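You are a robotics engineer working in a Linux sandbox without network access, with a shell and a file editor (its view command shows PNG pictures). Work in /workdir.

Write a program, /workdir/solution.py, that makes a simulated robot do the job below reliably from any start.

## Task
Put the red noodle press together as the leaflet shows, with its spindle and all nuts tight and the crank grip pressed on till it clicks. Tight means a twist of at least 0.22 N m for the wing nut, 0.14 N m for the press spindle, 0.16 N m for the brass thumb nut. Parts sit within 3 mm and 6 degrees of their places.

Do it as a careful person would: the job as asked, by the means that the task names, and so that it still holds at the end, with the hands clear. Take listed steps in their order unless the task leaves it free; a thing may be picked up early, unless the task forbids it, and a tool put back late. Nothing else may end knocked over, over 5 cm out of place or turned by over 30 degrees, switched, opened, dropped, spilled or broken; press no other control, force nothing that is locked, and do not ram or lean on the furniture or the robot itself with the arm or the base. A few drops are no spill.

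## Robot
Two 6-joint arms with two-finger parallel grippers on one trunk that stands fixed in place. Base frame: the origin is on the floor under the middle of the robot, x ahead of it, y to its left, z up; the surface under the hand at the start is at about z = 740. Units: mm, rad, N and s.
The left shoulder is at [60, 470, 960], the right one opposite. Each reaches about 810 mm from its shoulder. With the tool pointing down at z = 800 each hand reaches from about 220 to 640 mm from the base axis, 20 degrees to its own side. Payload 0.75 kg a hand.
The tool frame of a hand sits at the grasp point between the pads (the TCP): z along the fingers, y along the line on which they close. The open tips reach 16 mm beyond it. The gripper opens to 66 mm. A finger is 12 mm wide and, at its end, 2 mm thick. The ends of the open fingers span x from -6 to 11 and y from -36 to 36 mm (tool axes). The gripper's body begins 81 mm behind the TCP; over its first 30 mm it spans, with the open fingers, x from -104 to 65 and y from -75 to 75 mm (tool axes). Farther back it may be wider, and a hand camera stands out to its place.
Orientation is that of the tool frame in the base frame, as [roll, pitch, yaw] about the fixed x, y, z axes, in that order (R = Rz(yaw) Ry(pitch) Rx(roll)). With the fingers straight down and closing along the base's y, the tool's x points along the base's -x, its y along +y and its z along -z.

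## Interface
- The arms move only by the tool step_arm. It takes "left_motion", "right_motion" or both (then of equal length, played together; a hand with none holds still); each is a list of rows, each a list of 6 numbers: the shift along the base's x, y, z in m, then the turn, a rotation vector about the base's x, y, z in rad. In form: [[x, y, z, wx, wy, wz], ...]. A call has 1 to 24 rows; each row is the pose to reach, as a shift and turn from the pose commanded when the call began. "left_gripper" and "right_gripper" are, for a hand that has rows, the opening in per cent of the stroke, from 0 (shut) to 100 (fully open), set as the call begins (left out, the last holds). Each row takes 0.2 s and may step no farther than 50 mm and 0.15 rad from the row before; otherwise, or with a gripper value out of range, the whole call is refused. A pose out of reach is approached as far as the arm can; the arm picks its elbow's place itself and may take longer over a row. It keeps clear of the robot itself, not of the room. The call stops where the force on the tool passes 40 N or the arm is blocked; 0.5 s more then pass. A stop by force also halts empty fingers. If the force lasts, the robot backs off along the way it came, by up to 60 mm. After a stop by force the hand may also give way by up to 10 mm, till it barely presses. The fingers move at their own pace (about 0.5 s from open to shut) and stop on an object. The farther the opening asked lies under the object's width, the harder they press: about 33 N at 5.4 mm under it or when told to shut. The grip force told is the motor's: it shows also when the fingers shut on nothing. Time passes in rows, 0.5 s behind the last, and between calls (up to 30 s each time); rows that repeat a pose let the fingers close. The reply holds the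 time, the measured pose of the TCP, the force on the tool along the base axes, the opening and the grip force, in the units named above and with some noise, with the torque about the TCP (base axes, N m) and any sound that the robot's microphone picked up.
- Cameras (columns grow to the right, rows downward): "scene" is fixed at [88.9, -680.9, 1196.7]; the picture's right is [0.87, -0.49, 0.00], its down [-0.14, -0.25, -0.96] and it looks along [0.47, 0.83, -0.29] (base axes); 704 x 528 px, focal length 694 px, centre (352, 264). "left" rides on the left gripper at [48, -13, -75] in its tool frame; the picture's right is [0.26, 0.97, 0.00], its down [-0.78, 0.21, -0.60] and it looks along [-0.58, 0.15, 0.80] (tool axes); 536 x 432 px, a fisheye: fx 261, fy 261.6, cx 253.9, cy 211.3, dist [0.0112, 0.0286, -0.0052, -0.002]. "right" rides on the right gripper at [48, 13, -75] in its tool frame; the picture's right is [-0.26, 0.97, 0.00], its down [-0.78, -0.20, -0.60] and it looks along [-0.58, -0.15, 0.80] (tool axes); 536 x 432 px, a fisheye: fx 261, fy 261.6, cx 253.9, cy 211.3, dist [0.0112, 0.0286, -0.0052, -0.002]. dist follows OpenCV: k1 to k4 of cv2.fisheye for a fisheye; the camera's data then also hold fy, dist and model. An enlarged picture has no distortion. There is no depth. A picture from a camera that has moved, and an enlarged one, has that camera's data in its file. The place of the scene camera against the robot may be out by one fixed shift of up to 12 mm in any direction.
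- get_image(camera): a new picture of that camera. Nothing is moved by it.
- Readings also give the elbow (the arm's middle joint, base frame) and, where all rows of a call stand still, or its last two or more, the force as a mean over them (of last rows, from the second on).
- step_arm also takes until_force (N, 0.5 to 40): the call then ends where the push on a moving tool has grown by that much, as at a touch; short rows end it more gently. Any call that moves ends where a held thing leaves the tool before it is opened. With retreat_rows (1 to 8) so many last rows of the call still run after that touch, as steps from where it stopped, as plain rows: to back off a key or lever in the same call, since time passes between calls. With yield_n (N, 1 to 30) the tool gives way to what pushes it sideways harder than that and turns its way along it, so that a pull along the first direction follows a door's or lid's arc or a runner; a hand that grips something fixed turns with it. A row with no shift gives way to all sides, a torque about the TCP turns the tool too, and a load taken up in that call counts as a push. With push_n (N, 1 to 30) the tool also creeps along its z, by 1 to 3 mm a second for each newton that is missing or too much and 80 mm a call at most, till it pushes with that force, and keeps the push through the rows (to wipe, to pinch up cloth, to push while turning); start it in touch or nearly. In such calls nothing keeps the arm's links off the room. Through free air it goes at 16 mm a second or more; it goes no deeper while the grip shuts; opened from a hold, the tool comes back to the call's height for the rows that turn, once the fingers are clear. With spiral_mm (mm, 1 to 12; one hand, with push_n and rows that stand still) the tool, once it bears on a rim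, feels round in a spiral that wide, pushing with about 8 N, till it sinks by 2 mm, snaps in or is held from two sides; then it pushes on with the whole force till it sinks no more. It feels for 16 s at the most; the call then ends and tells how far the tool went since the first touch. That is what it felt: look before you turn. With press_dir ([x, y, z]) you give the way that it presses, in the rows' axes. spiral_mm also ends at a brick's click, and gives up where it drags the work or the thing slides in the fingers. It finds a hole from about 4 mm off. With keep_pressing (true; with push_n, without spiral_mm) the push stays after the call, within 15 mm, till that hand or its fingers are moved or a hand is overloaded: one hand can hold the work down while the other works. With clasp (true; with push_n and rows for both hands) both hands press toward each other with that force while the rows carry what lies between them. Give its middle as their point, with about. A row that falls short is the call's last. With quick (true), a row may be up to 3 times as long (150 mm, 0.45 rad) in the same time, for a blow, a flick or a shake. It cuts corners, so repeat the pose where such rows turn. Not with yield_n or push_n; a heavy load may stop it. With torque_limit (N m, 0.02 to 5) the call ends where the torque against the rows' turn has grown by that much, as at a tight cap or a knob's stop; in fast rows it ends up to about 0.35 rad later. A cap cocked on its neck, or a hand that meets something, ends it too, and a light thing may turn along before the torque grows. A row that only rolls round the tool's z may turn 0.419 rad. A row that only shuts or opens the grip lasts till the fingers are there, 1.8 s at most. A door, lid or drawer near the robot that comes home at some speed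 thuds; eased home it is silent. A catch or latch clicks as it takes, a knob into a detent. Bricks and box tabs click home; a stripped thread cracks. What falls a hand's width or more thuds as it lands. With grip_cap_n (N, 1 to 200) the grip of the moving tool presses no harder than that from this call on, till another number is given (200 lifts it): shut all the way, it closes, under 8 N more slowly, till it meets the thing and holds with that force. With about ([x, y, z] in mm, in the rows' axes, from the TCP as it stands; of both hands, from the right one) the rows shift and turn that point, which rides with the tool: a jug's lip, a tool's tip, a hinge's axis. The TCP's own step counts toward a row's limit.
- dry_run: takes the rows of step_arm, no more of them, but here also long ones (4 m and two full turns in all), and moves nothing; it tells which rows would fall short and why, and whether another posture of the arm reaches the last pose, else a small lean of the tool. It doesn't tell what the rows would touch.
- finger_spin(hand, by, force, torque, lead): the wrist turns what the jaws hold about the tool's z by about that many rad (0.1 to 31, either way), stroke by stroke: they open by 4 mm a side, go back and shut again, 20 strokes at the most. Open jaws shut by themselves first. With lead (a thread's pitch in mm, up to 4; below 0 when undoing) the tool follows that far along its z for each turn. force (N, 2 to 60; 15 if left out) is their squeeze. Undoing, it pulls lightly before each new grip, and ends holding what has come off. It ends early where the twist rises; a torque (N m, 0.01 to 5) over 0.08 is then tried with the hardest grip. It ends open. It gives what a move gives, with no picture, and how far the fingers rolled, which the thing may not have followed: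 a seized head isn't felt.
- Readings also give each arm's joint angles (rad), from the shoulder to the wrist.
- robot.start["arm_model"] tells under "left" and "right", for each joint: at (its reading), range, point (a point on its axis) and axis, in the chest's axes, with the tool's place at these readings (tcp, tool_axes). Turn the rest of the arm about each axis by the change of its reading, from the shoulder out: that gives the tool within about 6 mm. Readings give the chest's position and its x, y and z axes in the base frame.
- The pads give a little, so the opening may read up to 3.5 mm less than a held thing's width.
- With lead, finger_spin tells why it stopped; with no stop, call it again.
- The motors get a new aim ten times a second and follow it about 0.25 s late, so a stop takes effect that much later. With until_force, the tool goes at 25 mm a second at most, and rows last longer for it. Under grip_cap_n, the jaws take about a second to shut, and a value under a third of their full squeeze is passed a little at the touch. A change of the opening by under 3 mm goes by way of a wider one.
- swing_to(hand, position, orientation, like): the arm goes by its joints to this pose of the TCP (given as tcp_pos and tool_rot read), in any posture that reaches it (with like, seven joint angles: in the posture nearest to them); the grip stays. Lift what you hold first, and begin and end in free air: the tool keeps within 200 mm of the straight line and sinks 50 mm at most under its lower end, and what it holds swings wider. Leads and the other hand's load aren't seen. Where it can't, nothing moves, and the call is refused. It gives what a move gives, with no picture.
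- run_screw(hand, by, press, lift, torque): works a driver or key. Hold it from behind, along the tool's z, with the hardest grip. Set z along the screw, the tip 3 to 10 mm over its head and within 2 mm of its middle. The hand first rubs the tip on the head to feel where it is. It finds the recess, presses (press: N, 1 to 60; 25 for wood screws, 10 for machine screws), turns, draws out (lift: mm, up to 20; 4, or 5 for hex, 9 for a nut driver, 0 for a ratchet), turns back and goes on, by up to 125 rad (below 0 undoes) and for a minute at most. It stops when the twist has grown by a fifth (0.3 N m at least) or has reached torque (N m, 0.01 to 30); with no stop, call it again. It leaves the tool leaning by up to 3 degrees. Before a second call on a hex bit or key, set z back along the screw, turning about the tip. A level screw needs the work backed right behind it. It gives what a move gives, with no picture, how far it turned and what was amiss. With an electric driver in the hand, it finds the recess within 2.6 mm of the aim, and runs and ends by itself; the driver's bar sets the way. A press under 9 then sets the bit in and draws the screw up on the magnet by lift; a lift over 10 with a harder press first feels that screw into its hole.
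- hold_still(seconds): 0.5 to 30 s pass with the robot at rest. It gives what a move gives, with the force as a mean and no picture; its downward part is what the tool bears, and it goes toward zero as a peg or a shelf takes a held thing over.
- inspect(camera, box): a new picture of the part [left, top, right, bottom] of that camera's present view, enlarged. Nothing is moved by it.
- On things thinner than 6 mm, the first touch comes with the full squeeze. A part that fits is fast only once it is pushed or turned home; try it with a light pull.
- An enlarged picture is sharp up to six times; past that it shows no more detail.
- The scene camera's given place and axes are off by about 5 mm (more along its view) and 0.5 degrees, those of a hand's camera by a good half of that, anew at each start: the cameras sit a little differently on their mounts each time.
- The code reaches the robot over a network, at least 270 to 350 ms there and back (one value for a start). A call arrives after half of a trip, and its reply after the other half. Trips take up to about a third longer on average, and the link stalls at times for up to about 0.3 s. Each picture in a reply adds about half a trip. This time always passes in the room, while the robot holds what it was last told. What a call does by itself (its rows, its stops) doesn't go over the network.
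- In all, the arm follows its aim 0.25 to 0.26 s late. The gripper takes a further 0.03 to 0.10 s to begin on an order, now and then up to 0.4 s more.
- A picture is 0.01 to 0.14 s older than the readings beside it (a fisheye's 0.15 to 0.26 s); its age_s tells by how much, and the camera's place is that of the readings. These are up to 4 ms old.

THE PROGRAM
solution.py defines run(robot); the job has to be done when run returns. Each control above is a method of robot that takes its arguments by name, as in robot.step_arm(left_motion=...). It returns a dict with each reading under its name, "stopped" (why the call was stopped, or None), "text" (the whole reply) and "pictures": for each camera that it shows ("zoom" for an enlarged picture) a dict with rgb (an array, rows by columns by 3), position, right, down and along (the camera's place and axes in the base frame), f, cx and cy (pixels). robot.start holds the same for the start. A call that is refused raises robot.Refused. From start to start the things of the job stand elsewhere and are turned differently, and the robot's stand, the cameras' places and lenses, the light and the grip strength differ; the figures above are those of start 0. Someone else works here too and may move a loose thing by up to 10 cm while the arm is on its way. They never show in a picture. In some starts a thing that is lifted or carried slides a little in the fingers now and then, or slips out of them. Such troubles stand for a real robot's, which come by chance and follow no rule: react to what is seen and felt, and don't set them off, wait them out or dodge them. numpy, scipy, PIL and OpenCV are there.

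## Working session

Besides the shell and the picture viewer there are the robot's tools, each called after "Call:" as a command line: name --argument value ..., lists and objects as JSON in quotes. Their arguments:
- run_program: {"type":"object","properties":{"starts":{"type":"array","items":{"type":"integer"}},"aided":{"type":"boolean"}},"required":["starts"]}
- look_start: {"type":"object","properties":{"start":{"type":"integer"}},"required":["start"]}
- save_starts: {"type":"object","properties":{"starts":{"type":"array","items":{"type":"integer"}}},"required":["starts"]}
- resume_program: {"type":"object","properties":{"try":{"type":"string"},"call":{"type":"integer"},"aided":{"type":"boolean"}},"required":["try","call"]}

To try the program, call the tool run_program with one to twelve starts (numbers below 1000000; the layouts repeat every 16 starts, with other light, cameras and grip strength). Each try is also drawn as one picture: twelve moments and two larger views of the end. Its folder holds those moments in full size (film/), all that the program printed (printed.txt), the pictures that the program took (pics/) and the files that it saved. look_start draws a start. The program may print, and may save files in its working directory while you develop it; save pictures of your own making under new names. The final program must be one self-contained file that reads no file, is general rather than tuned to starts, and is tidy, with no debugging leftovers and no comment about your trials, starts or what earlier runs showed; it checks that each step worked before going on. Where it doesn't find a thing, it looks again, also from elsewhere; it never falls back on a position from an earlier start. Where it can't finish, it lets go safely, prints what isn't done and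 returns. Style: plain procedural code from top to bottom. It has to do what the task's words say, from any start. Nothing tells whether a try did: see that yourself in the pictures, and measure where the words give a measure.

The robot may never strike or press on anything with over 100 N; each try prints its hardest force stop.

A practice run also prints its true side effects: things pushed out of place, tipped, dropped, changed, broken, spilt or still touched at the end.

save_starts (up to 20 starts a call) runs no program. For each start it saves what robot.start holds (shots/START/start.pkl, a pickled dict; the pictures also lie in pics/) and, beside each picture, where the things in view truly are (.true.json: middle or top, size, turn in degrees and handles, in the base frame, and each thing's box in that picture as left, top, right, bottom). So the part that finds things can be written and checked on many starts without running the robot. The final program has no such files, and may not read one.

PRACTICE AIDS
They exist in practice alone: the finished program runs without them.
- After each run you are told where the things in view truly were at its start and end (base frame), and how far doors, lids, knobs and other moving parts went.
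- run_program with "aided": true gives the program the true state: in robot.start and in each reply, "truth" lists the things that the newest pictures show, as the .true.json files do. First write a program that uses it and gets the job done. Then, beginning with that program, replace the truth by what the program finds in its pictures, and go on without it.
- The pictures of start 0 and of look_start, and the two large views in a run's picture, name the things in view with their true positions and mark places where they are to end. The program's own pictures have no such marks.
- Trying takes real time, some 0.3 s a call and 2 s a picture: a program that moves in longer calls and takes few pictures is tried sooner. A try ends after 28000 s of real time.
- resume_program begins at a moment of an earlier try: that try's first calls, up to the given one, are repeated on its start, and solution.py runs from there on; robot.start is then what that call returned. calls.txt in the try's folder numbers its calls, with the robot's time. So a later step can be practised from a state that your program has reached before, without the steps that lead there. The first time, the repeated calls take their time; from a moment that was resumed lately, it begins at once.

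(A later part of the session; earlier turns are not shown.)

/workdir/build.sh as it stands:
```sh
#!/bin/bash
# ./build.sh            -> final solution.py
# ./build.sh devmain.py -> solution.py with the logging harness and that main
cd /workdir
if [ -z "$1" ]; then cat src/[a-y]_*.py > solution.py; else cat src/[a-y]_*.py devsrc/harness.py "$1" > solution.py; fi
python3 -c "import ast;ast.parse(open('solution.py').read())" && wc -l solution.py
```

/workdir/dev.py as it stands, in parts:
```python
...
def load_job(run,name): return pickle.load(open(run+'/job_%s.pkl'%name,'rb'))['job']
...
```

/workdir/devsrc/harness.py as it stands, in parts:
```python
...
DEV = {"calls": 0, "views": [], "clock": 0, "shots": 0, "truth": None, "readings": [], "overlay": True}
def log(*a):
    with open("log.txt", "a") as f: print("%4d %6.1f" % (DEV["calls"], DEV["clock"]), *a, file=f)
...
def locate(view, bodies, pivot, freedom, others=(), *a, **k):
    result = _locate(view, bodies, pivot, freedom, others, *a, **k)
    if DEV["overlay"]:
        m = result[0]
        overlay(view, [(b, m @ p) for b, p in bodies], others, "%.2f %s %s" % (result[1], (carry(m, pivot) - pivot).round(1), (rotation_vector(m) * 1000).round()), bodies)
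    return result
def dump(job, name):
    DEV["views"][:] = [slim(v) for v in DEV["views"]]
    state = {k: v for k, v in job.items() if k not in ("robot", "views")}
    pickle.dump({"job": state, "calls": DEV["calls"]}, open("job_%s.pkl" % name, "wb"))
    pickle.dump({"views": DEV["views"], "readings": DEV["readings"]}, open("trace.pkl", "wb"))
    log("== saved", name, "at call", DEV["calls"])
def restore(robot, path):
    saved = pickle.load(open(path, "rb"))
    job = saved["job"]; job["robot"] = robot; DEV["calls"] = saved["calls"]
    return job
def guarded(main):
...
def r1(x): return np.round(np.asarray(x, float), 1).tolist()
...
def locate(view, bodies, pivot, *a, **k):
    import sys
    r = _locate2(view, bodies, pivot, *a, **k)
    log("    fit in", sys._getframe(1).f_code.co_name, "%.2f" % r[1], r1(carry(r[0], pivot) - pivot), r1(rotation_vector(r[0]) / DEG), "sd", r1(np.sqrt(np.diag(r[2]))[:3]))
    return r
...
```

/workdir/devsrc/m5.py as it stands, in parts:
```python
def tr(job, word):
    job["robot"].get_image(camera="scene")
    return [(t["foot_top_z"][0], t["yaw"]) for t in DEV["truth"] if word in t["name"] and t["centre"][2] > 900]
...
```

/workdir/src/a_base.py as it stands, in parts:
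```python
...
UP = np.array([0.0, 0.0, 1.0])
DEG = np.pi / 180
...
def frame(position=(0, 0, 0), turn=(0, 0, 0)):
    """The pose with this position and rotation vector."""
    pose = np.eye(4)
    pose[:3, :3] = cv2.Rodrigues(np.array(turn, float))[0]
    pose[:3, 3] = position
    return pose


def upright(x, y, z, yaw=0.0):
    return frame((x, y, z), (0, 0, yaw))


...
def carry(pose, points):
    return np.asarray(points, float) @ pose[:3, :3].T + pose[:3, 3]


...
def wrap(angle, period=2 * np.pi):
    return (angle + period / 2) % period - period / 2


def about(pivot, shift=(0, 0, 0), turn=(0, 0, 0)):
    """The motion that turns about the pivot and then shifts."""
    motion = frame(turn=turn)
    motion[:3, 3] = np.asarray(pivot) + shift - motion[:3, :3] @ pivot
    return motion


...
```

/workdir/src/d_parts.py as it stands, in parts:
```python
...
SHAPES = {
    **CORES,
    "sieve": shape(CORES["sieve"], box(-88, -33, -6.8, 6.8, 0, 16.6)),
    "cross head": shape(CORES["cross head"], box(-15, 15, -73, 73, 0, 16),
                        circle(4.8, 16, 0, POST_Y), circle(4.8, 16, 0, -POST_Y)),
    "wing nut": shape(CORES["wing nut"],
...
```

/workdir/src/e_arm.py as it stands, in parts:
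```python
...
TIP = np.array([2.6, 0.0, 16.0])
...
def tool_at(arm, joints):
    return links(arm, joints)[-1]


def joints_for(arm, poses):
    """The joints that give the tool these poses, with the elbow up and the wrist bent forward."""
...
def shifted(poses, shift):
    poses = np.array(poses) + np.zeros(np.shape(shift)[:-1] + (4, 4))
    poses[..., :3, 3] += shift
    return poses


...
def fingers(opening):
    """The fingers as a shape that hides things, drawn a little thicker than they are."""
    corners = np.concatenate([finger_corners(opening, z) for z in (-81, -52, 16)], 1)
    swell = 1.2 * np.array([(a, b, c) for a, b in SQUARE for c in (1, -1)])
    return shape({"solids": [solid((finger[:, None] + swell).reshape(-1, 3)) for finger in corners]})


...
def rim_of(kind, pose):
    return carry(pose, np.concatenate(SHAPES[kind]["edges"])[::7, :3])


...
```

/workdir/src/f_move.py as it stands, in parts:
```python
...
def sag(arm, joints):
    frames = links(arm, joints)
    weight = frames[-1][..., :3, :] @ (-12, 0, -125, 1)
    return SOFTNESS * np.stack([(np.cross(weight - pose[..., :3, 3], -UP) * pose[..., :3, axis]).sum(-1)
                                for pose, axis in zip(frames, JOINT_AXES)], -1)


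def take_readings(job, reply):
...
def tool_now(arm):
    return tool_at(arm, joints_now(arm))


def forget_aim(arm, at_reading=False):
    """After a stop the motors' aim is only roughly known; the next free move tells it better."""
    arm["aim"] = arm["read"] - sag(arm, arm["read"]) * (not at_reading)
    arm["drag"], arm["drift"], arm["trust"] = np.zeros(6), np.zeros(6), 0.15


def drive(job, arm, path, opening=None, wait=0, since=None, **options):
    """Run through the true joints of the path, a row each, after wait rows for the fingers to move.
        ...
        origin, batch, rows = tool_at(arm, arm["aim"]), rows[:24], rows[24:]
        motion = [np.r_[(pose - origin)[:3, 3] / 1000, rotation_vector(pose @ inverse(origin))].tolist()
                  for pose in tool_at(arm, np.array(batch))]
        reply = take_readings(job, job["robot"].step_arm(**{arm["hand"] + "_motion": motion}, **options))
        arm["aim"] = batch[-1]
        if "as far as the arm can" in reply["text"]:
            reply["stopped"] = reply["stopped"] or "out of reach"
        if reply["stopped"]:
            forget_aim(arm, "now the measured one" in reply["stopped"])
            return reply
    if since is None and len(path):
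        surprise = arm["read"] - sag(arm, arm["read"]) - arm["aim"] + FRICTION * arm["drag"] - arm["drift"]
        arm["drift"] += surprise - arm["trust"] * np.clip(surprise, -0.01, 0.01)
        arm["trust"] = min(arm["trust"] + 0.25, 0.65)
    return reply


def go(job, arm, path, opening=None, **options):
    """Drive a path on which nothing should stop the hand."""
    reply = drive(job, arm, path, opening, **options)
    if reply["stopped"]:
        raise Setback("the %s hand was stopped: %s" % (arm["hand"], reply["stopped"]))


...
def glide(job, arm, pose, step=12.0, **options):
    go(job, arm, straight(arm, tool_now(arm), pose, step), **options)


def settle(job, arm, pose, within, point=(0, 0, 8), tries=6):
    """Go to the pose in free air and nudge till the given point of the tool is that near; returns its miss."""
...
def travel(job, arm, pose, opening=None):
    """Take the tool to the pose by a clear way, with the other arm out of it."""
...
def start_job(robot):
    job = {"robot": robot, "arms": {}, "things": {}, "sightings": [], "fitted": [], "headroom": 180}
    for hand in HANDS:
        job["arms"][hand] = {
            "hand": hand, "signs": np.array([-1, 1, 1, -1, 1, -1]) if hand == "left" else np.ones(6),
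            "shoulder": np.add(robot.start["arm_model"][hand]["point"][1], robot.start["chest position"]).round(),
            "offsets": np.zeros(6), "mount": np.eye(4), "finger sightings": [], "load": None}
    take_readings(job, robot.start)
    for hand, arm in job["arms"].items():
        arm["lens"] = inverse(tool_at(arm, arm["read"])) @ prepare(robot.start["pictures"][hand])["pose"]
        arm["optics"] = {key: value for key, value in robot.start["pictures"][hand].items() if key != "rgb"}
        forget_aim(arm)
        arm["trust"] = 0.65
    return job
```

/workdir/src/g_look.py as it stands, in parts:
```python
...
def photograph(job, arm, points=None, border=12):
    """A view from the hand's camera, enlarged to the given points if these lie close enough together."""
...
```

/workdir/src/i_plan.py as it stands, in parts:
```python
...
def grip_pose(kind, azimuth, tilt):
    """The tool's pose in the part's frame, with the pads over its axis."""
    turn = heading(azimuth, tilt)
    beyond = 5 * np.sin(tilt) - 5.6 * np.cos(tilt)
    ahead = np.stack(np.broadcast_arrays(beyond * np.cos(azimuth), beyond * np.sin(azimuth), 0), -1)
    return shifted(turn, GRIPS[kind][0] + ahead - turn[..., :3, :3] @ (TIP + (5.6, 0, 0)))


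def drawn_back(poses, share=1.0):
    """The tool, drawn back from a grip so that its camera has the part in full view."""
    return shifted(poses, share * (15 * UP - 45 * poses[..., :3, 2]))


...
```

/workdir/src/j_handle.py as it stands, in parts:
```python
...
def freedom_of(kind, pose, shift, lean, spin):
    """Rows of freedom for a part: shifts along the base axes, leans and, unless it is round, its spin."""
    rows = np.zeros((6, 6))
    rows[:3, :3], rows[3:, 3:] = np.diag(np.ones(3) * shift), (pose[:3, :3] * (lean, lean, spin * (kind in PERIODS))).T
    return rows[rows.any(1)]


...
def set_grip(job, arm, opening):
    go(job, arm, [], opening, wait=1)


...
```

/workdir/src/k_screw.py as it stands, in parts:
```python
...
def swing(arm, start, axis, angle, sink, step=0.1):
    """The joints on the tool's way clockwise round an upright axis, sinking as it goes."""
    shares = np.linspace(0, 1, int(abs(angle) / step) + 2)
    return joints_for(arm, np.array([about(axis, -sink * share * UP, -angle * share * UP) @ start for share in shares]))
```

Call:
resume_program --try "014_start1" --call 214 --aided true

```text
start 1: the program ran to its end; ended at 728 s after 103 calls; force stops 3, the hardest at 55 N; side effects: none; picture: runs/016_start1/film.png
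truly, at the start (base frame, mm): blue catch sieve middle [335.0, -55.0, 749.0], turned -3.0 degrees; brass noodle die middle [425.0, 70.0, 754.0], turned 25.0 degrees; orange sealing ring middle [249.0, 127.0, 743.0], turned -136.0 degrees; steel dough barrel middle [550.0, 162.0, 777.0], turned 57.0 degrees; white piston middle [621.0, 53.0, 757.0], turned -17.0 degrees; red cross head middle [335.0, 204.0, 750.0], turned 1.0 degrees; black hand wheel middle [577.0, -208.0, 755.0], turned -122.0 degrees; wing nut middle [310.0, -156.0, 751.0], turned -51.0 degrees; wing nut middle [335.0, 51.0, 751.0], turned 131.0 degrees; press spindle middle [451.0, -218.0, 811.0], turned -90.0 degrees; brass thumb nut middle [409.0, -108.0, 750.0], turned 55.0 degrees; wooden crank grip middle [624.0, 136.0, 758.0], turned 84.0 degrees; green cracker tub middle [331.0, -327.0, 774.0], turned -101.0 degrees; blue cracker tub middle [426.0, -327.0, 774.0], turned -83.0 degrees; red cracker tub middle [331.0, -415.0, 774.0], turned -110.0 degrees; purple cracker tub middle [521.0, -327.0, 774.0], turned -65.0 degrees
truly, at the end (base frame, mm): blue catch sieve middle [484.0, -22.0, 756.0], turned -90.0 degrees; brass noodle die middle [511.0, -24.0, 820.0], turned 8.0 degrees; orange sealing ring middle [511.0, -23.0, 825.0], turned 104.0 degrees; steel dough barrel middle [511.0, -24.0, 866.0], turned 37.0 degrees; white piston middle [511.0, -24.0, 901.0], turned 32.0 degrees; red cross head middle [510.0, -22.0, 950.0], turned 90.0 degrees; black hand wheel middle [577.0, -208.0, 755.0], turned -122.0 degrees; wing nut middle [511.0, 35.0, 967.0], turned -124.0 degrees; wing nut middle [335.0, 51.0, 751.0], turned 131.0 degrees; press spindle middle [451.0, -218.0, 811.0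], turned -90.0 degrees; brass thumb nut middle [409.0, -108.0, 750.0], turned 55.0 degrees; wooden crank grip middle [624.0, 136.0, 758.0], turned 84.0 degrees; red cracker tub middle [331.0, -415.0, 774.0], turned -110.0 degrees; press leaflet middle [792.0, 6.0, 873.0], turned -83.0 degrees; green cracker tub middle [331.0, -327.0, 774.0], turned -101.0 degrees; yellow cracker tub middle [426.0, -415.0, 774.0], turned -92.0 degrees
truly, parts that move: brown carton left bottom flap turns from 90 (shut) to 0 (open) degrees: 0 at the start, 0 to 0 on the way, 0 at the end
 row 1 (left hand): the force on the tool passed its limit at 54 N (the readings are from after the stop); the commanded pose is now the measured one
```

```bash
cd /workdir; cut -c1-330 runs/016_start1/log.txt | grep -v "set_grip\|settle\|STOPPED" | cut -c6-
```

```text
 448.0 turned 120 F[-9.5, 4.2, -0.3] Mz 0.08 w34.0 [0.1, -1.3, -1.9] [(963.0, 150.0)] []
 456.0 back [-0.1, -2.0, 2.6]
 463.4 turned 119 F[-7.1, 2.9, 4.0] Mz 0.13 w13.9 [0.1, 1.6, 0.4] [(963.0, 60.0)] []
 471.0 back [-1.5, 0.7, -3.6]
 478.5 turned 119 F[-12.7, 6.6, 0.0] Mz 0.15 w13.9 [0.7, 3.2, -6.9] [(962.0, -76.0)] []
 486.2 back [0.6, -1.8, 3.5]
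 493.7 turned 119 F[-6.5, 2.3, 2.9] Mz 0.13 w36.4 [-0.1, -0.1, 1.3] [(962.0, 165.0)] []
 501.4 back [-0.8, 1.0, -2.5]
 508.9 turned 119 F[-8.1, 4.4, 0.1] Mz 0.11 w13.9 [-0.2, 0.3, -4.5] [(961.0, 60.0)] []
 516.6 back [-0.3, -0.3, -1.0]
 523.9 turned 119 F[-11.3, 7.9, 0.3] Mz 0.11 w13.9 [0.3, 2.9, -3.3] [(961.0, -76.0)] []
 531.5 back [0.7, 0.3, 0.0]
 538.6 turned 119 F[-8.6, 4.1, -1.0] Mz 0.08 w35.7 [-0.1, -0.2, -1.3] [(961.0, 162.0)] []
 546.2 back [0.1, -0.9, 1.0]
 553.3 turned 119 F[-8.1, 4.0, 0.5] Mz 0.10 w13.6 [-0.5, 0.4, -1.4] [(960.0, 61.0)] []
 560.9 back [-0.1, -0.7, 0.9]
 568.0 turned 119 F[-8.6, 5.7, 1.1] Mz 0.10 w13.9 [0.4, 2.6, -2.5] [(960.0, -75.0)] []
 575.6 back [-1.0, 0.8, -1.8]
 582.7 turned 119 F[-9.8, 6.0, 0.9] Mz 0.09 w35.7 [0.3, 1.4, -2.9] [(959.0, 161.0)] []
 590.3 back [-0.5, 0.7, -2.3]
 597.4 turned 119 F[-11.3, 6.7, -1.1] Mz 0.08 w13.9 [0.3, 0.5, -2.5] [(959.0, 61.0)] []
 605.1 back [0.5, -1.4, 3.9]
 612.4 turned 120 F[-11.0, 7.8, 1.3] Mz 0.11 w13.9 [0.1, 0.9, 2.4] [(958.0, -77.0)] []
 620.3 back [0.5, -1.2, 1.8]
 627.4 turned 119 F[-8.0, 3.2, 1.5] Mz 0.12 w35.7 [-0.2, 0.2, 0.3] [(958.0, 163.0)] []
 635.1 back [-0.2, 0.0, 0.0]
 642.2 turned 119 F[-8.0, 3.8, 2.3] Mz 0.15 w13.9 [-0.0, 0.8, -0.9] [(958.0, 61.0)] []
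 649.6 back [-0.8, 1.0, 0.0]
 656.9 turned 120 F[-12.1, 8.5, 1.5] Mz 0.19 w13.9 [0.6, 3.3, -0.3] [(957.0, -76.0)] []
 664.5 back [0.8, -0.4, -0.2]
 669.1 turned 37 F[1.3, 1.3, -1.8] Mz -0.21 w35.7 [-0.6, 0.5, -0.9] [(957.0, -114.0)] ['stopped in row 12 (left hand): the torque grew by the amount asked; the commanded pose is now the measured one']
 669.1 == saved stop0 at call 297
 672.2 back [2.7, -4.5, 8.8]
 674.8 turned 6 F[-11.3, 15.0, -5.6] Mz 0.09 w3.1 [6.6, -1.8, 16.3] [(957.0, -163.0)] ['stops so far: 1, the hardest at 55 N', 'stopped in row 7 (left hand): the force on the tool passed its limit at 55 N (the readings are from after the stop); the commanded pose is now the mea']
 674.8 == saved stop1 at call 300
 677.5 back [3.5, -5.7, 30.9]
 684.8 turned 118 F[-7.4, 3.5, 6.5] Mz 0.01 w0.0 [-4.3, 2.1, 13.7] [(957.0, 128.0)] ['stops so far: 1, the hardest at 55 N']
 691.0 back [-6.7, -1.2, -0.0]
 697.5 turned 119 F[-15.3, 11.0, 1.0] Mz 0.20 w14.6 [2.7, 6.9, 0.3] [(956.0, 59.0)] ['stops so far: 1, the hardest at 55 N']
 703.8 back [3.9, 2.8, -0.2]
 709.7 turned 118 F[-7.7, 2.3, 0.6] Mz 0.11 w14.3 [0.9, 1.1, 0.3] [(956.0, -77.0)] ['stops so far: 1, the hardest at 55 N']
 715.9 back [1.0, -0.0, -2.9]
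 718.5 turned 13 F[-3.9, 8.9, -5.5] Mz -0.10 w35.0 [4.9, 0.1, -2.1] [(956.0, -83.0)] ['stops so far: 2, the hardest at 55 N', 'stopped in row 7 (left hand): the force on the tool passed its limit at 40 N (the readings are from after the stop); the commanded pose is now the mea']
 718.5 == saved stop2 at call 313
 721.0 back [1.5, -4.0, 25.5]
 726.5 turned 117 F[-21.0, 18.1, 7.1] Mz 0.53 w0.0 [-4.3, 12.7, 11.4] [(956.0, -102.0)] ['stops so far: 2, the hardest at 55 N']
 728.3 Traceback (most recent call last):
e "solution.py", line 1542, in run
ry: main(Tap(robot))
    ~~~~^^^^^^^^^^^^
e "solution.py", line 1598, in main
o(job, arm, np.r_[back[1:], back[-1:]], 52, wait=2)
~^^^^^^^^^^^^^^^^^^^^^^^^^^^^^^^^^^^^^^^^^^^^^^^^^^
e "solution.py", line 639, in go
aise Setback("the %s hand was stopped: %s" % (arm["hand"], reply["stopped"]))
path>.Setback: the left hand was stopped: stopped in row 1 (left hand): the force on the tool passed its limit at 54 N (the readings are from after the stop); the commanded pose is now the measured one
```

```bash
cd /workdir; cat > /tmp/t4.py <<'E'
exec(open('/workdir/dev.py').read())
job=load_job('runs/016_start1','stop0'); tr=pickle.load(open('runs/016_start1/trace.pkl','rb')); arm=job['arms']['left']
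cmd=None; prev=None
for n,name,k,r in tr['readings']:
    take_readings(job,r); P=tool_at(arm,arm['read'])
    if cmd is not None:
        m=np.array(k['left_motion'][-1]); cmd=about(cmd[:3,3],m[:3]*1000,m[3:])@cmd
    else: cmd=tool_at(arm,arm['read']-sag(arm,arm['read']))
    if n>=290: print(n,len(k['left_motion']),'t%.1f'%r['clock'],'q',arm['read'].round(2),'lag',((arm['read']-joints_for(arm,cmd))*1000).round(),'sag',(sag(arm,arm['read'])*1000).round(),'F',arm['force'],'M',arm['moment'],(r['stopped'] or '')[11:60])
    if r['stopped']: cmd=P
print([r['text'] for n,_,_,r in tr['readings'] if n==299][0][:300]); print([r['stopped'] for n,_,_,r in tr['readings'] if r['stopped']])
E
OMP_NUM_THREADS=1 python3 /tmp/t4.py
```

```text
290 1 t649.6 q [-1.03  0.98  0.56  1.    1.47 -1.44] lag [-3. 30. -6.  5.  9.  2.] sag [ 0. 20. 11. -8.  0.  0.] F [-6.  11.5  0.7] M [-0.17 -0.05  0.01] 
291 24 t655.5 q [-0.57  0.64  1.19 -0.93  0.92  1.37] lag [-10.   2.  48.  -9. -30.  34.] sag [ 0. 18. 12.  6.  1. -0.] F [-11.4  10.1   3.6] M [ 0.07 -0.22  0.09] 
292 2 t656.9 q [-0.53  0.82  0.86 -0.9   1.26  1.44] lag [ -7.  -2.  56.  -7. -31.  35.] sag [ 0. 19. 11.  8.  0. -0.] F [-12.1   8.5   1.5] M [-0.05 -0.04  0.14] 
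294 24 t663.3 q [-1.02  0.83  0.84  1.01  1.27 -1.46] lag [-4. 28. 10.  9.  4. -0.] sag [ 0. 19. 11. -8.  0.  0.] F [-5.3 10.3  0.5] M [ 0.03 -0.02 -0.05] 
295 2 t664.5 q [-1.03  0.99  0.54  1.    1.47 -1.43] lag [ -2.  42. -25.   4.  13.   6.] sag [ 0. 20. 11. -8.  1.  0.] F [-2.4  5.2  1.1] M [-0.09 -0.11  0.  ] 
296 24 t669.1 q [-0.93  0.56  1.34  1.02  0.65 -1.27] lag [ -367.   -82.   199.  1938.  -299. -2606.] sag [ 0. 18. 12. -5.  1.  0.] F [ 1.3  1.3 -1.8] M [ 0.02  0.11 -0.21] row 12 (left hand): the torque grew by the amount
298 8 t672.2 q [-1.04  1.05  0.41  1.02  1.52 -1.38] lag [   1.   74. -124.   12.   45.   53.] sag [ 0. 20. 11. -8.  1.  0.] F [ 4.4 -7.4  0.1] M [ 0.04 -0.03 -0.1 ] 
299 21 t674.8 q [-1.02  0.86  0.76  1.03  1.3  -1.49] lag [ -499.    98.  -208.  1958.    82. -2883.] sag [ 0. 19. 11. -8.  1. -0.] F [-11.3  15.   -5.6] M [ 0.19 -0.1   0.02] row 7 (left hand): the force on the tool passed i
301 4 t677.5 q [-1.04  0.99  0.46  1.02  1.48 -1.42] lag [  1.  15. -74.  17.   8.  10.] sag [ 0. 20. 11. -8.  1. -0.] F [ 1.6 -1.5  1.3] M [-0.04 -0.1   0.02] 
302 24 t683.8 q [-0.53  0.71  1.04 -0.96  1.12  1.32] lag [  6.  -4. -66. -21.  47. -91.] sag [ 0. 19. 11.  7.  1. -0.] F [-5.4  2.5  6.9] M [-0.03  0.17  0.12] 
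303 1 t684.8 q [-0.52  0.83  0.83 -0.96  1.32  1.33] lag [   5.   17.  -96.  -30.   65. -101.] sag [ 0. 19. 11.  8.  0. -0.] F [-7.4  3.5  6.5] M [0.03 0.09 0.01] 
305 22 t691.0 q [-1.04  0.96  0.6   1.    1.46 -1.45] lag [ -9. -12. -22.  20.  -2.  -6.] sag [ 0. 19. 11. -8.  0.  0.] F [-5.5  9.2  1.6] M [-0.16 -0.04 -0.02] 
306 24 t697.5 q [-0.51  0.87  0.79 -0.94  1.33  1.35] lag [  7.  30. -85.  -2.  75. -92.] sag [ 0. 19. 11.  8.  0. -0.] F [-15.3  11.    1. ] M [ 0.1  -0.43  0.06] 
308 24 t703.8 q [-1.03  1.    0.53  1.    1.48 -1.43] lag [  2.   2. -44.  18.   8.   6.] sag [ 0. 20. 11. -8.  1.  0.] F [-4.5  6.9  0. ] M [ 0.01 -0.06 -0.02] 
309 24 t709.7 q [-0.52  0.86  0.81 -0.94  1.3   1.35] lag [ -0.  26. -76. -11.  48. -90.] sag [ 0. 19. 11.  8.  0. -0.] F [-7.7  2.3  0.6] M [-0.03 -0.26  0.1 ] 
311 23 t715.9 q [-1.03  1.01  0.52  1.    1.48 -1.43] lag [ -1.  16. -68.  16.  17.   7.] sag [ 0. 20. 11. -8.  1.  0.] F [-4.4  6.8 -0.6] M [-0.02 -0.1   0.02] 
312 24 t718.5 q [-1.01  0.78  0.96  1.04  1.14 -1.47] lag [ -488.   -44.    51.  1969.  -107. -2911.] sag [ 0. 19. 11. -8.  0.  0.] F [-3.9  8.9 -5.5] M [ 0.17 -0.17 -0.14] row 7 (left hand): the force on the tool passed i
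314 5 t721.0 q [-1.04  1.    0.45  1.02  1.5  -1.41] lag [ -1.  23. -75.  17.  25.  21.] sag [ 0. 20. 11. -8.  1. -0.] F [-3.   5.2 -0.4] M [ 0.    0.03 -0.1 ] 
315 22 t726.5 q [-0.51  0.8   0.89 -0.94  1.3   1.33] lag [ 15. -11. -35. -14.  67. -98.] sag [ 0. 19. 11.  8.  0. -0.] F [-21.   18.1   7.1] M [0.11 0.06 0.33] 
317 19 t728.3 q [-0.51  0.8   0.88 -0.94  1.34  1.33] lag [  523.  -165.   254. -1924.  -107.  2784.] sag [ 0. 19. 11.  8.  0. -1.] F [-3.1  1.5 -0.8] M [ 0.03 -0.05  0.08] row 1 (left hand): the force on the tool passed i
clock: 674.8
left_tcp_pos: [521.6, 32.1, 995.3]
left_tool_rot: [-3.1, 1.039, -2.833]
left_force: [-11.3, 15.0, -5.6]
left_moment: [0.19, -0.1, 0.02]
left_gripper_width: 3.1
left_grip_force: 32.7
left_joint angles: [1.021, 0.859, 0.0, 0.761, -1.031, 1.299, 1.487]
left_elbow: [199.0, 242.9, 1111.0]
ri
['stopped in row 12 (left hand): the torque grew by the amount asked; the commanded pose is now the measured one', 'stopped in row 7 (left hand): the force on the tool passed its limit at 55 N (the readings are from after the stop); the commanded pose is now the measured one', 'stopped in row 7 (left hand): the force on the tool passed its limit at 40 N (the readings are from after the stop); the commanded pose is now the measured one', 'stopped in row 1 (left hand): the force on the tool passed its limit at 54 N (the readings are from after the stop); the commanded pose is now the measured one']
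```

```bash
cd /workdir
python3 - <<'E'
p='src/f_move.py'; s=open(p).read()
s=s.replace('''def forget_aim(arm, at_reading=False):''','def forget_aim(arm):').replace('''arm["read"] - sag(arm, arm["read"]) * (not at_reading)''','''arm["read"] - sag(arm, arm["read"])''').replace('''forget_aim(arm, "now the measured one" in reply["stopped"])''','forget_aim(arm)')
open(p,'w').write(s)
E
cat > devsrc/m5.py <<'E'
def tr(job, word):
    job["robot"].get_image(camera="scene")
    return [(t["foot_top_z"][0], t["yaw"]) for t in DEV["truth"] if word in t["name"] and t["centre"][2] > 900][0]
def fm(arm, axis):
    return "F%s Mz %.2f w%.1f" % (r1(arm["force"]), arm["moment"][2] + np.cross((tool_now(arm)[:3, 3] - axis) / 1000, arm["force"])[2], arm["opening"])
def extra(reply): return [l[:150] for l in reply["text"].split("\n") if not l.startswith(("left", "right", "chest", "clock"))]
def main(robot):
    job = restore(robot, "/workdir/runs/016_start1/job_stop0.pkl")
    name, kind = "wing nut 1", "wing nut"
    arm = job["arms"]["left"]; forget_aim(arm); tilt = 48 * DEG; first = 0.0
    axis = job["things"][name][:3, 3].copy(); axis[2] = 956.5
    def grip_at(azimuth): return shifted(frame(axis) @ grip_pose(kind, azimuth, tilt), 6 * np.array([np.cos(azimuth), np.sin(azimuth), 0]))
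    set_grip(job, arm, 52); goal = drawn_back(tool_now(arm)); glide(job, arm, goal); log("after stop", r1((tool_now(arm) - goal)[:3, 3]))
    last = -17 * DEG
    def move_to(azimuth):
        glide(job, arm, drawn_back(grip_at(azimuth), 0.3)); settle(job, arm, grip_at(azimuth), 0.8)
    for stroke in range(7):
        move_to(first)
        path = swing(arm, grip_at(first), axis, 80 * DEG, 0.3, 0.13)
        reply = drive(job, arm, path[1:], 0, wait=6, since=path[0], grip_cap_n=8)
        log("turned", fm(arm, axis), r1((tool_now(arm) - grip_at(first - 80 * DEG))[:3, 3]), tr(job, "wing"), extra(reply), path[0].round(2))
        set_grip(job, arm, 52); glide(job, arm, drawn_back(tool_now(arm), 0.3))
    dump(job, "snug")
    for cap in (8, 16, 200):
        yaw = tr(job, "wing")[1] * DEG
        azimuth = wrap(yaw + 0.6, np.pi) - 0.6
        if azimuth > 0.15 or azimuth < -1.2: azimuth = wrap(yaw + np.pi / 2 + 0.5, np.pi) - 0.5
        log("CAP", cap, "yaw", yaw / DEG, "az", azimuth / DEG)
        move_to(azimuth); grip = grip_at(azimuth)
        go(job, arm, [], 0, wait=7, grip_cap_n=cap); log("closed", fm(arm, axis), tr(job, "wing"))
        for k in range(8):
            path = swing(arm, grip, axis, 5 * DEG, 0, 0.05); grip = tool_at(arm, path[-1])
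            reply = drive(job, arm, path[1:], since=path[0])
            log("  step", 5 * k + 5, fm(arm, axis), r1((tool_now(arm) - grip)[:3, 3]), tr(job, "wing"), extra(reply))
            if reply["stopped"]: break
        set_grip(job, arm, 52); glide(job, arm, drawn_back(tool_now(arm), 0.3))
run = guarded(main)
E
./build.sh devsrc/m5.py
```

```text
1609 solution.py
```

Call:
resume_program --try "016_start1" --call 297 --aided true

```text
start 1: the program ran to its end; ended at 819 s after 77 calls; force stops 0; side effects: sp nut0 is still touched; picture: runs/017_start1/film.png
truly, at the start (base frame, mm): blue catch sieve middle [335.0, -55.0, 749.0], turned -3.0 degrees; brass noodle die middle [425.0, 70.0, 754.0], turned 25.0 degrees; orange sealing ring middle [249.0, 127.0, 743.0], turned -136.0 degrees; steel dough barrel middle [550.0, 162.0, 777.0], turned 57.0 degrees; white piston middle [621.0, 53.0, 757.0], turned -17.0 degrees; red cross head middle [335.0, 204.0, 750.0], turned 1.0 degrees; black hand wheel middle [577.0, -208.0, 755.0], turned -122.0 degrees; wing nut middle [310.0, -156.0, 751.0], turned -51.0 degrees; wing nut middle [335.0, 51.0, 751.0], turned 131.0 degrees; press spindle middle [451.0, -218.0, 811.0], turned -90.0 degrees; brass thumb nut middle [409.0, -108.0, 750.0], turned 55.0 degrees; wooden crank grip middle [624.0, 136.0, 758.0], turned 84.0 degrees; green cracker tub middle [331.0, -327.0, 774.0], turned -101.0 degrees; blue cracker tub middle [426.0, -327.0, 774.0], turned -83.0 degrees; red cracker tub middle [331.0, -415.0, 774.0], turned -110.0 degrees; purple cracker tub middle [521.0, -327.0, 774.0], turned -65.0 degrees
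truly, at the end (base frame, mm): blue catch sieve middle [484.0, -22.0, 756.0], turned -90.0 degrees; brass noodle die middle [511.0, -24.0, 820.0], turned 8.0 degrees; orange sealing ring middle [511.0, -23.0, 825.0], turned 104.0 degrees; steel dough barrel middle [511.0, -24.0, 866.0], turned 37.0 degrees; white piston middle [511.0, -24.0, 901.0], turned 32.0 degrees; red cross head middle [511.0, -24.0, 950.0], turned 91.0 degrees; black hand wheel middle [577.0, -208.0, 755.0], turned -122.0 degrees; wing nut middle [511.0, 35.0, 967.0], turned -61.0 degrees; wing nut middle [335.0, 51.0, 751.0], turned 131.0 degrees; press spindle middle [451.0, -218.0, 811.0], turned -90.0 degrees; brass thumb nut middle [409.0, -108.0, 750.0], turned 55.0 degrees; wooden crank grip middle [624.0, 136.0, 758.0], turned 84.0 degrees; press leaflet middle [792.0, 6.0, 873.0], turned -83.0 degrees; red cracker tub middle [331.0, -415.0, 774.0], turned -110.0 degrees; green cracker tub middle [331.0, -327.0, 774.0], turned -101.0 degrees; yellow cracker tub middle [426.0, -415.0, 774.0], turned -92.0 degrees
truly, parts that move: brown carton left bottom flap turns from 90 (shut) to 0 (open) degrees: 0 at the start, 0 to 0 on the way, 0 at the end
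<run_path>.Setback: the left hand was stopped: stopped in row 4 (left hand): the held thing left the tool; the commanded pose is now the measured one
```

```bash
cd /workdir; cut -c1-230 runs/017_start1/log.txt | grep -v "set_grip\|settle\|STOPPED" | cut -c6-
```

```text
 672.7 after stop [0.1, -0.1, -3.6]
 684.4 turned F[-6.4, 4.3, -0.3] Mz -0.02 w14.6 [-0.9, 0.9, -0.8] (957.0, 124.0) [] [-0.97  0.71  0.99  0.79  1.04 -1.24]
 704.3 turned F[-0.7, 0.9, 1.8] Mz -0.12 w14.6 [1.0, -0.7, 5.0] (957.0, 161.0) ['stopped in row 1 (left hand): the held thing left the tool; the commanded pose is now the measured one'] [-0.97  0.71  0.99  0.79  1.04 -1.24]
 720.9 turned F[-5.9, 4.5, 0.7] Mz 0.09 w14.3 [0.0, -1.6, 0.7] (957.0, 84.0) [] [-0.97  0.71  0.99  0.79  1.04 -1.24]
 743.0 turned F[-5.4, 1.5, 0.6] Mz 0.06 w36.4 [-0.4, -1.4, -0.6] (956.0, 9.0) [] [-0.97  0.71  0.99  0.79  1.04 -1.24]
 767.1 turned F[-7.2, 4.8, -0.4] Mz 0.07 w14.6 [-0.3, -0.3, -0.6] (956.0, -58.0) [] [-0.97  0.71  0.99  0.79  1.04 -1.24]
 786.6 turned F[-5.9, 1.2, 0.1] Mz 0.07 w15.0 [-0.3, -1.9, 0.9] (956.0, -81.0) [] [-0.97  0.71  0.99  0.79  1.04 -1.24]
 805.6 turned F[2.1, -2.8, 0.9] Mz -0.05 w21.1 [-0.1, -1.9, -0.8] (956.0, -65.0) ['stopped in row 14 (left hand): the held thing left the tool; the commanded pose is now the measured one'] [-0.97  0.71  0.99  0.79  1.04 -1.24
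 808.7 == saved snug at call 367
 808.7 CAP 8 yaw -60.99999999999999 az -60.99999999999999
 818.6 Traceback (most recent call last):
e "solution.py", line 1542, in run
ry: main(Tap(robot))
    ~~~~^^^^^^^^^^^^
e "solution.py", line 1602, in main
o(job, arm, [], 0, wait=7, grip_cap_n=cap); log("closed", fm(arm, axis), tr(job, "wing"))
~^^^^^^^^^^^^^^^^^^^^^^^^^^^^^^^^^^^^^^^^^
e "solution.py", line 639, in go
aise Setback("the %s hand was stopped: %s" % (arm["hand"], reply["stopped"]))
path>.Setback: the left hand was stopped: stopped in row 4 (left hand): the held thing left the tool; the commanded pose is now the measured one
```

```bash
cd /workdir
python3 - <<'E'
p='devsrc/m5.py'; s=open(p).read()
s=s.replace('016_start1/job_stop0','017_start1/job_snug').replace('forget_aim(arm); tilt','tilt')
a=s.index('    set_grip(job, arm, 52); goal'); b=s.index('    def move_to'); s=s[:a]+s[b:]
a=s.index('    for stroke in range(7)'); b=s.index('        move_to(azimuth); grip')
s=s[:a]+'''    for cap, off, n in ((200, -8, 9), (200, 85, 10), (200, 85, 8)):
        yaw = tr(job, "wing")[1] * DEG
        azimuth = wrap(yaw + off * DEG + 0.9, np.pi) - 0.9
        log("CAP", cap, "yaw", yaw / DEG, "az", azimuth / DEG)
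        if azimuth > 0.3 or azimuth < -1.5: azimuth = wrap(azimuth + np.pi / 2 + 0.9, np.pi) - 0.9
'''+s[b:]
s=s.replace('go(job, arm, [], 0, wait=7,','drive(job, arm, [], 0, wait=1,').replace('for k in range(8)','for k in range(n)')
open(p,'w').write(s)
E
./build.sh devsrc/m5.py
```

```text
1600 solution.py
```

Call:
resume_program --try "017_start1" --call 367 --aided true

```text
start 1: the program ran to its end; ended at 900 s after 84 calls; force stops 0; side effects: none; picture: runs/018_start1/film.png
truly, at the start (base frame, mm): blue catch sieve middle [335.0, -55.0, 749.0], turned -3.0 degrees; brass noodle die middle [425.0, 70.0, 754.0], turned 25.0 degrees; orange sealing ring middle [249.0, 127.0, 743.0], turned -136.0 degrees; steel dough barrel middle [550.0, 162.0, 777.0], turned 57.0 degrees; white piston middle [621.0, 53.0, 757.0], turned -17.0 degrees; red cross head middle [335.0, 204.0, 750.0], turned 1.0 degrees; black hand wheel middle [577.0, -208.0, 755.0], turned -122.0 degrees; wing nut middle [310.0, -156.0, 751.0], turned -51.0 degrees; wing nut middle [335.0, 51.0, 751.0], turned 131.0 degrees; press spindle middle [451.0, -218.0, 811.0], turned -90.0 degrees; brass thumb nut middle [409.0, -108.0, 750.0], turned 55.0 degrees; wooden crank grip middle [624.0, 136.0, 758.0], turned 84.0 degrees; green cracker tub middle [331.0, -327.0, 774.0], turned -101.0 degrees; blue cracker tub middle [426.0, -327.0, 774.0], turned -83.0 degrees; red cracker tub middle [331.0, -415.0, 774.0], turned -110.0 degrees; purple cracker tub middle [521.0, -327.0, 774.0], turned -65.0 degrees
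truly, at the end (base frame, mm): blue catch sieve middle [484.0, -22.0, 756.0], turned -90.0 degrees; brass noodle die middle [511.0, -24.0, 820.0], turned 8.0 degrees; orange sealing ring middle [511.0, -23.0, 825.0], turned 104.0 degrees; steel dough barrel middle [511.0, -24.0, 866.0], turned 37.0 degrees; white piston middle [511.0, -24.0, 901.0], turned 32.0 degrees; red cross head middle [510.0, -24.0, 950.0], turned 90.0 degrees; black hand wheel middle [577.0, -208.0, 755.0], turned -122.0 degrees; wing nut middle [511.0, 35.0, 967.0], turned -85.0 degrees; wing nut middle [335.0, 51.0, 751.0], turned 131.0 degrees; press spindle middle [451.0, -218.0, 811.0], turned -90.0 degrees; brass thumb nut middle [409.0, -108.0, 750.0], turned 55.0 degrees; wooden crank grip middle [624.0, 136.0, 758.0], turned 84.0 degrees; press leaflet middle [792.0, 6.0, 873.0], turned -83.0 degrees; red cracker tub middle [331.0, -415.0, 774.0], turned -110.0 degrees; green cracker tub middle [331.0, -327.0, 774.0], turned -101.0 degrees; yellow cracker tub middle [426.0, -415.0, 774.0], turned -92.0 degrees
truly, parts that move: brown carton left bottom flap turns from 90 (shut) to 0 (open) degrees: 0 at the start, 0 to 0 on the way, 0 at the end
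```

```bash
cd /workdir; cut -c1-200 runs/018_start1/log.txt | grep -v "set_grip\|settle\|STOPPED" | cut -c6-
```

```text
   0.0 CAP 200 yaw -60.99999999999999 az -68.99999999999999
 815.8 closed F[-6.8, 4.9, -0.6] Mz -0.04 w13.9 (956.0, -59.0)
 817.5   step 5 F[-5.7, 2.3, 0.5] Mz 0.10 w13.6 [-0.4, -2.1, 0.5] (956.0, -60.0) []
 819.3   step 10 F[-6.7, 3.0, -0.7] Mz 0.11 w13.6 [-0.5, -2.2, 0.4] (956.0, -65.0) []
 821.2   step 15 F[-6.9, 2.0, -0.2] Mz 0.13 w13.6 [-0.6, -2.3, 0.6] (956.0, -68.0) []
 823.0   step 20 F[-7.8, 3.0, -0.1] Mz 0.09 w13.9 [-0.8, -2.4, 0.7] (956.0, -73.0) []
 824.8   step 25 F[-8.5, 2.8, 0.9] Mz 0.09 w13.6 [-1.1, -2.2, 0.9] (956.0, -77.0) []
 826.6   step 30 F[-9.1, 3.2, 0.1] Mz 0.17 w13.6 [-1.1, -2.2, 1.0] (956.0, -81.0) []
 828.3   step 35 F[-9.7, 2.6, 0.1] Mz 0.15 w13.9 [-0.9, -2.5, 1.3] (956.0, -85.0) []
 830.2   step 40 F[-9.8, 4.5, 0.8] Mz 0.15 w13.9 [-7.1, 0.3, -19.6] (956.0, -90.0) []
 832.0   step 45 F[11.6, -18.3, -0.3] Mz 0.42 w13.9 [9.1, -10.0, 6.8] (956.0, -92.0) []
 835.0 CAP 200 yaw -92.0 az -7.0000000000000036
 852.4 closed F[3.4, -2.1, 0.2] Mz 0.03 w36.0 (956.0, -92.0)
 854.2   step 5 F[4.8, -8.9, 0.7] Mz 0.31 w36.0 [-0.7, 0.0, -1.2] (956.0, -96.0) []
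 856.0   step 10 F[2.9, -7.0, 1.0] Mz 0.40 w36.0 [-0.7, -0.2, -1.1] (956.0, -101.0) []
 857.8   step 15 F[4.7, -8.9, 0.9] Mz 0.41 w36.0 [-0.6, -0.2, -1.5] (956.0, -104.0) []
 859.5   step 20 F[5.5, -7.6, -0.5] Mz 0.37 w35.7 [-0.3, -0.1, -1.6] (956.0, -108.0) []
 861.3   step 25 F[4.5, -8.0, -0.3] Mz 0.35 w35.7 [-0.4, -0.4, -1.6] (956.0, -113.0) []
 863.1   step 30 F[6.7, -10.2, 0.3] Mz 0.36 w35.4 [0.5, -1.0, -1.5] (956.0, -115.0) []
 864.8   step 35 F[10.6, -11.5, -0.1] Mz 0.15 w34.7 [1.6, -2.3, -1.5] (956.0, -115.0) []
 866.6   step 40 F[7.2, -8.8, -1.2] Mz 0.21 w33.7 [1.2, -2.7, -1.5] (956.0, -115.0) []
 868.3   step 45 F[1.7, -3.3, -0.6] Mz 0.12 w32.6 [1.0, -3.3, -1.3] (956.0, -115.0) []
 870.1   step 50 F[2.0, -5.0, 0.3] Mz -0.00 w30.9 [0.6, -4.5, -1.1] (956.0, -115.0) []
 873.1 CAP 200 yaw -115.0 az -29.999999999999996
 882.3 closed F[-2.4, 4.0, 1.7] Mz 0.18 w36.0 (956.0, -115.0)
 884.1   step 5 F[8.7, -12.0, -2.1] Mz 0.41 w35.4 [0.8, -0.9, -1.3] (956.0, -115.0) []
 885.9   step 10 F[12.7, -13.9, -2.6] Mz 0.40 w34.7 [1.7, -2.0, -1.1] (956.0, -115.0) []
 887.7   step 15 F[15.2, -17.2, -4.7] Mz 0.30 w34.0 [2.0, -3.3, -0.9] (956.0, -115.0) []
 889.4   step 20 F[1.3, -2.9, 0.6] Mz 0.11 w33.3 [1.3, -3.4, -0.9] (956.0, -115.0) []
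 891.2   step 25 F[0.6, -1.9, -0.1] Mz -0.01 w32.0 [0.6, -3.5, -1.2] (956.0, -115.0) []
 893.0   step 30 F[1.4, -3.5, -0.9] Mz -0.15 w30.6 [0.0, -3.9, -1.2] (956.0, -115.0) []
 894.7   step 35 F[-3.0, 0.9, -0.6] Mz 0.10 w13.6 [0.3, -2.1, -0.9] (956.0, -80.0) []
 896.5   step 40 F[-4.7, -0.1, -0.6] Mz 0.15 w13.6 [0.1, -2.0, -1.0] (956.0, -85.0) []
```

```bash
cd /workdir
cat > devsrc/m5.py <<'E'
def tr(job, word):
    job["robot"].get_image(camera="scene")
    return [(t["foot_top_z"][0], t["yaw"]) for t in DEV["truth"] if word in t["name"] and t["centre"][2] > 900][0]
def fm(arm, axis):
    return "F%s M%s w%.1f" % (r1(arm["force"]), arm["moment"], arm["opening"])
def extra(reply): return [l[:150] for l in reply["text"].split("\n") if not l.startswith(("left", "right", "chest", "clock"))]
def main(robot):
    job = restore(robot, "/workdir/runs/017_start1/job_snug.pkl")
    name, kind = "wing nut 1", "wing nut"
    axis = job["things"][name][:3, 3].copy(); axis[2] = 956.5
    def grip_at(azimuth): return shifted(frame(axis) @ grip_pose(kind, azimuth, tilt), 6 * np.array([np.cos(azimuth), np.sin(azimuth), 0]))
    def series(azimuth, n, shut, lift=0):
        grip = shifted(grip_at(azimuth * DEG), lift * UP)
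        glide(job, arm, drawn_back(grip, 0.3)); settle(job, arm, grip, 0.8)
        if shut: drive(job, arm, [], 0, wait=1, grip_cap_n=200); log("closed", fm(arm, axis), tr(job, "wing"))
        mz = []
        for k in range(n):
            path = swing(arm, grip, axis, 5 * DEG, 0, 0.05); grip = tool_at(arm, path[-1])
            reply = drive(job, arm, path[1:], since=path[0]); mz.append(float(arm["moment"][2]))
            if shut: log("  az", azimuth - 5 * k - 5, fm(arm, axis), r1((tool_now(arm) - grip)[:3, 3]), tr(job, "wing"), extra(reply))
            if reply["stopped"]: break
        if not shut: log("baseline from", azimuth, mz, path[-1].round(2))
        set_grip(job, arm, 52); glide(job, arm, drawn_back(tool_now(arm), 0.3))
    arm = job["arms"]["left"]; tilt = 48 * DEG
    series(-7, 10, False, 5)
    series(-66, 6, True)
    glide(job, arm, drawn_back(tool_now(arm), 1.5))
    arm = job["arms"]["right"]; tilt = 55 * DEG
    travel(job, arm, drawn_back(grip_at(75 * DEG)), 52)
    pose = upright(*axis, tr(job, "wing")[1] * DEG)
    view = photograph(job, arm, rim_of(kind, pose), 25)
    motion, share, _ = locate(view, [(SHAPES[kind], pose)], axis, freedom_of(kind, pose, 2.5, 0.003, 0.05), view["fingers"])
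    axis = carry(motion, axis)
    series(75, 14, False, 5)
    series(75, 14, True)
    dump(job, "tight")
run = guarded(main)
E
./build.sh devsrc/m5.py
```

```text
1609 solution.py
```

Call:
resume_program --try "017_start1" --call 367 --aided true

```text
start 1: the program ran to its end; ended at 926 s after 96 calls; force stops 0; side effects: none; picture: runs/019_start1/film.png
truly, at the start (base frame, mm): blue catch sieve middle [335.0, -55.0, 749.0], turned -3.0 degrees; brass noodle die middle [425.0, 70.0, 754.0], turned 25.0 degrees; orange sealing ring middle [249.0, 127.0, 743.0], turned -136.0 degrees; steel dough barrel middle [550.0, 162.0, 777.0], turned 57.0 degrees; white piston middle [621.0, 53.0, 757.0], turned -17.0 degrees; red cross head middle [335.0, 204.0, 750.0], turned 1.0 degrees; black hand wheel middle [577.0, -208.0, 755.0], turned -122.0 degrees; wing nut middle [310.0, -156.0, 751.0], turned -51.0 degrees; wing nut middle [335.0, 51.0, 751.0], turned 131.0 degrees; press spindle middle [451.0, -218.0, 811.0], turned -90.0 degrees; brass thumb nut middle [409.0, -108.0, 750.0], turned 55.0 degrees; wooden crank grip middle [624.0, 136.0, 758.0], turned 84.0 degrees; green cracker tub middle [331.0, -327.0, 774.0], turned -101.0 degrees; blue cracker tub middle [426.0, -327.0, 774.0], turned -83.0 degrees; red cracker tub middle [331.0, -415.0, 774.0], turned -110.0 degrees; purple cracker tub middle [521.0, -327.0, 774.0], turned -65.0 degrees
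truly, at the end (base frame, mm): blue catch sieve middle [484.0, -22.0, 756.0], turned -90.0 degrees; brass noodle die middle [511.0, -24.0, 820.0], turned 8.0 degrees; orange sealing ring middle [511.0, -23.0, 825.0], turned 104.0 degrees; steel dough barrel middle [511.0, -24.0, 866.0], turned 37.0 degrees; white piston middle [511.0, -24.0, 901.0], turned 32.0 degrees; red cross head middle [510.0, -24.0, 950.0], turned 90.0 degrees; black hand wheel middle [577.0, -208.0, 755.0], turned -122.0 degrees; wing nut middle [511.0, 35.0, 967.0], turned -145.0 degrees; wing nut middle [335.0, 51.0, 751.0], turned 131.0 degrees; press spindle middle [451.0, -218.0, 811.0], turned -90.0 degrees; brass thumb nut middle [409.0, -108.0, 750.0], turned 55.0 degrees; wooden crank grip middle [624.0, 136.0, 758.0], turned 84.0 degrees; press leaflet middle [792.0, 6.0, 873.0], turned -83.0 degrees; purple cracker tub middle [521.0, -327.0, 774.0], turned -65.0 degrees; blue cracker tub middle [426.0, -327.0, 774.0], turned -83.0 degrees; green cracker tub middle [331.0, -327.0, 774.0], turned -101.0 degrees
truly, parts that move: brown carton left bottom flap turns from 90 (shut) to 0 (open) degrees: 0 at the start, 0 to 0 on the way, 0 at the end
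```

```bash
cd /workdir; cut -c1-200 runs/019_start1/log.txt | grep -v "set_grip\|settle\|STOPPED" | cut -c6-
```

```text
 826.2 baseline from -7 [0.13, 0.09, 0.12, 0.06, 0.08, 0.07, 0.07, 0.06, 0.04, 0.05] [-0.7   0.52  1.31 -0.43  0.54  0.57]
 833.9 closed F[-5.4, 4.4, 0.5] M[ 0.07 -0.03  0.13] w14.6 (956.0, -61.0)
 835.9   az -71 F[-8.2, 4.7, 0.5] M[ 0.03 -0.04  0.12] w14.6 [-0.6, -0.6, 1.0] (956.0, -66.0) []
 837.6   az -76 F[-8.5, 4.9, 0.4] M[ 0.09 -0.19  0.14] w14.6 [-0.6, -0.7, 1.1] (956.0, -71.0) []
 839.4   az -81 F[-7.3, 3.9, 0.3] M[ 0.04 -0.12  0.11] w14.6 [-0.7, -0.6, 1.1] (956.0, -75.0) []
 841.1   az -86 F[-7.7, 2.5, 0.3] M[-0.02  0.02  0.11] w14.6 [-0.8, -0.3, 1.1] (956.0, -79.0) []
 842.9   az -91 F[-8.1, 4.0, -0.4] M[0.01 0.04 0.11] w14.3 [-0.7, -0.0, 1.3] (956.0, -80.0) []
 844.7   az -96 F[-9.1, 4.9, 0.1] M[-0.09  0.13  0.08] w13.9 [-0.6, 0.2, 1.4] (956.0, -78.0) []
 859.4     fit in main 0.54 [0.9, -1.0, -0.0] [0.0, -0.0, -1.3] sd [0.2, 0.4, 0.2]
 883.2 baseline from 75 [0.08, 0.08, 0.12, 0.04, 0.02, 0.04, 0.04, 0.06, 0.05, 0.09, 0.09, 0.11, 0.12, 0.09] [ 1.03  0.85  0.79 -0.89  1.02  1.23]
 898.2 closed F[-0.2, 0.9, -0.2] M[ 0.16 -0.02 -0.09] w13.9 (956.0, -83.0)
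 900.1   az 70 F[6.6, 4.1, 0.6] M[ 0.09 -0.09  0.18] w13.9 [0.0, -0.2, 1.1] (956.0, -88.0) []
 901.8   az 65 F[6.3, 4.1, 0.9] M[0.04 0.13 0.25] w13.9 [0.0, -0.1, 1.1] (956.0, -93.0) []
 903.6   az 60 F[6.9, 4.4, 0.2] M[-0.01  0.08  0.28] w13.9 [0.3, -0.1, 1.2] (956.0, -97.0) []
 905.4   az 55 F[6.8, 5.1, 0.5] M[-0.01  0.15  0.27] w13.9 [0.3, -0.1, 1.2] (956.0, -102.0) []
 907.1   az 50 F[7.2, 5.7, 0.8] M[0.06 0.13 0.39] w13.9 [0.4, 0.1, 1.0] (956.0, -106.0) []
 908.9   az 45 F[2.1, 1.0, -1.5] M[ 0.27 -0.12  0.44] w13.9 [-0.0, -0.2, 1.2] (956.0, -111.0) []
 910.6   az 40 F[-5.4, -9.6, 0.3] M[ 0.17 -0.1   0.59] w13.9 [0.0, -0.3, 1.2] (956.0, -115.0) []
 912.4   az 35 F[-5.6, -10.5, 0.2] M[ 0.2  -0.08  0.75] w13.9 [-0.1, -0.1, 1.0] (956.0, -120.0) []
 914.2   az 30 F[-6.8, -11.8, 0.1] M[-0.03  0.06  0.88] w14.3 [-0.2, -0.0, 1.0] (956.0, -124.0) []
 916.1   az 25 F[-4.5, -9.3, 0.1] M[-0.17  0.22  1.04] w14.3 [-0.1, -0.2, 1.2] (956.0, -129.0) []
 917.9   az 20 F[-5.3, -11.4, -0.3] M[ 0.1  -0.02  1.08] w14.6 [-0.1, -0.2, 1.2] (956.0, -133.0) []
 919.7   az 15 F[-6.0, -12.9, 0.6] M[ 0.23 -0.03  1.23] w14.6 [-0.0, -0.2, 1.3] (956.0, -138.0) []
 921.4   az 10 F[-6.1, -14.3, -0.2] M[0.26 0.   1.33] w15.0 [0.1, -0.1, 1.2] (956.0, -142.0) []
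 923.2   az 5 F[-5.6, -13.5, 0.9] M[0.04 0.21 1.26] w16.3 [-0.4, -0.2, 1.3] (956.0, -144.0) []
 926.2 == saved tight at call 463
```

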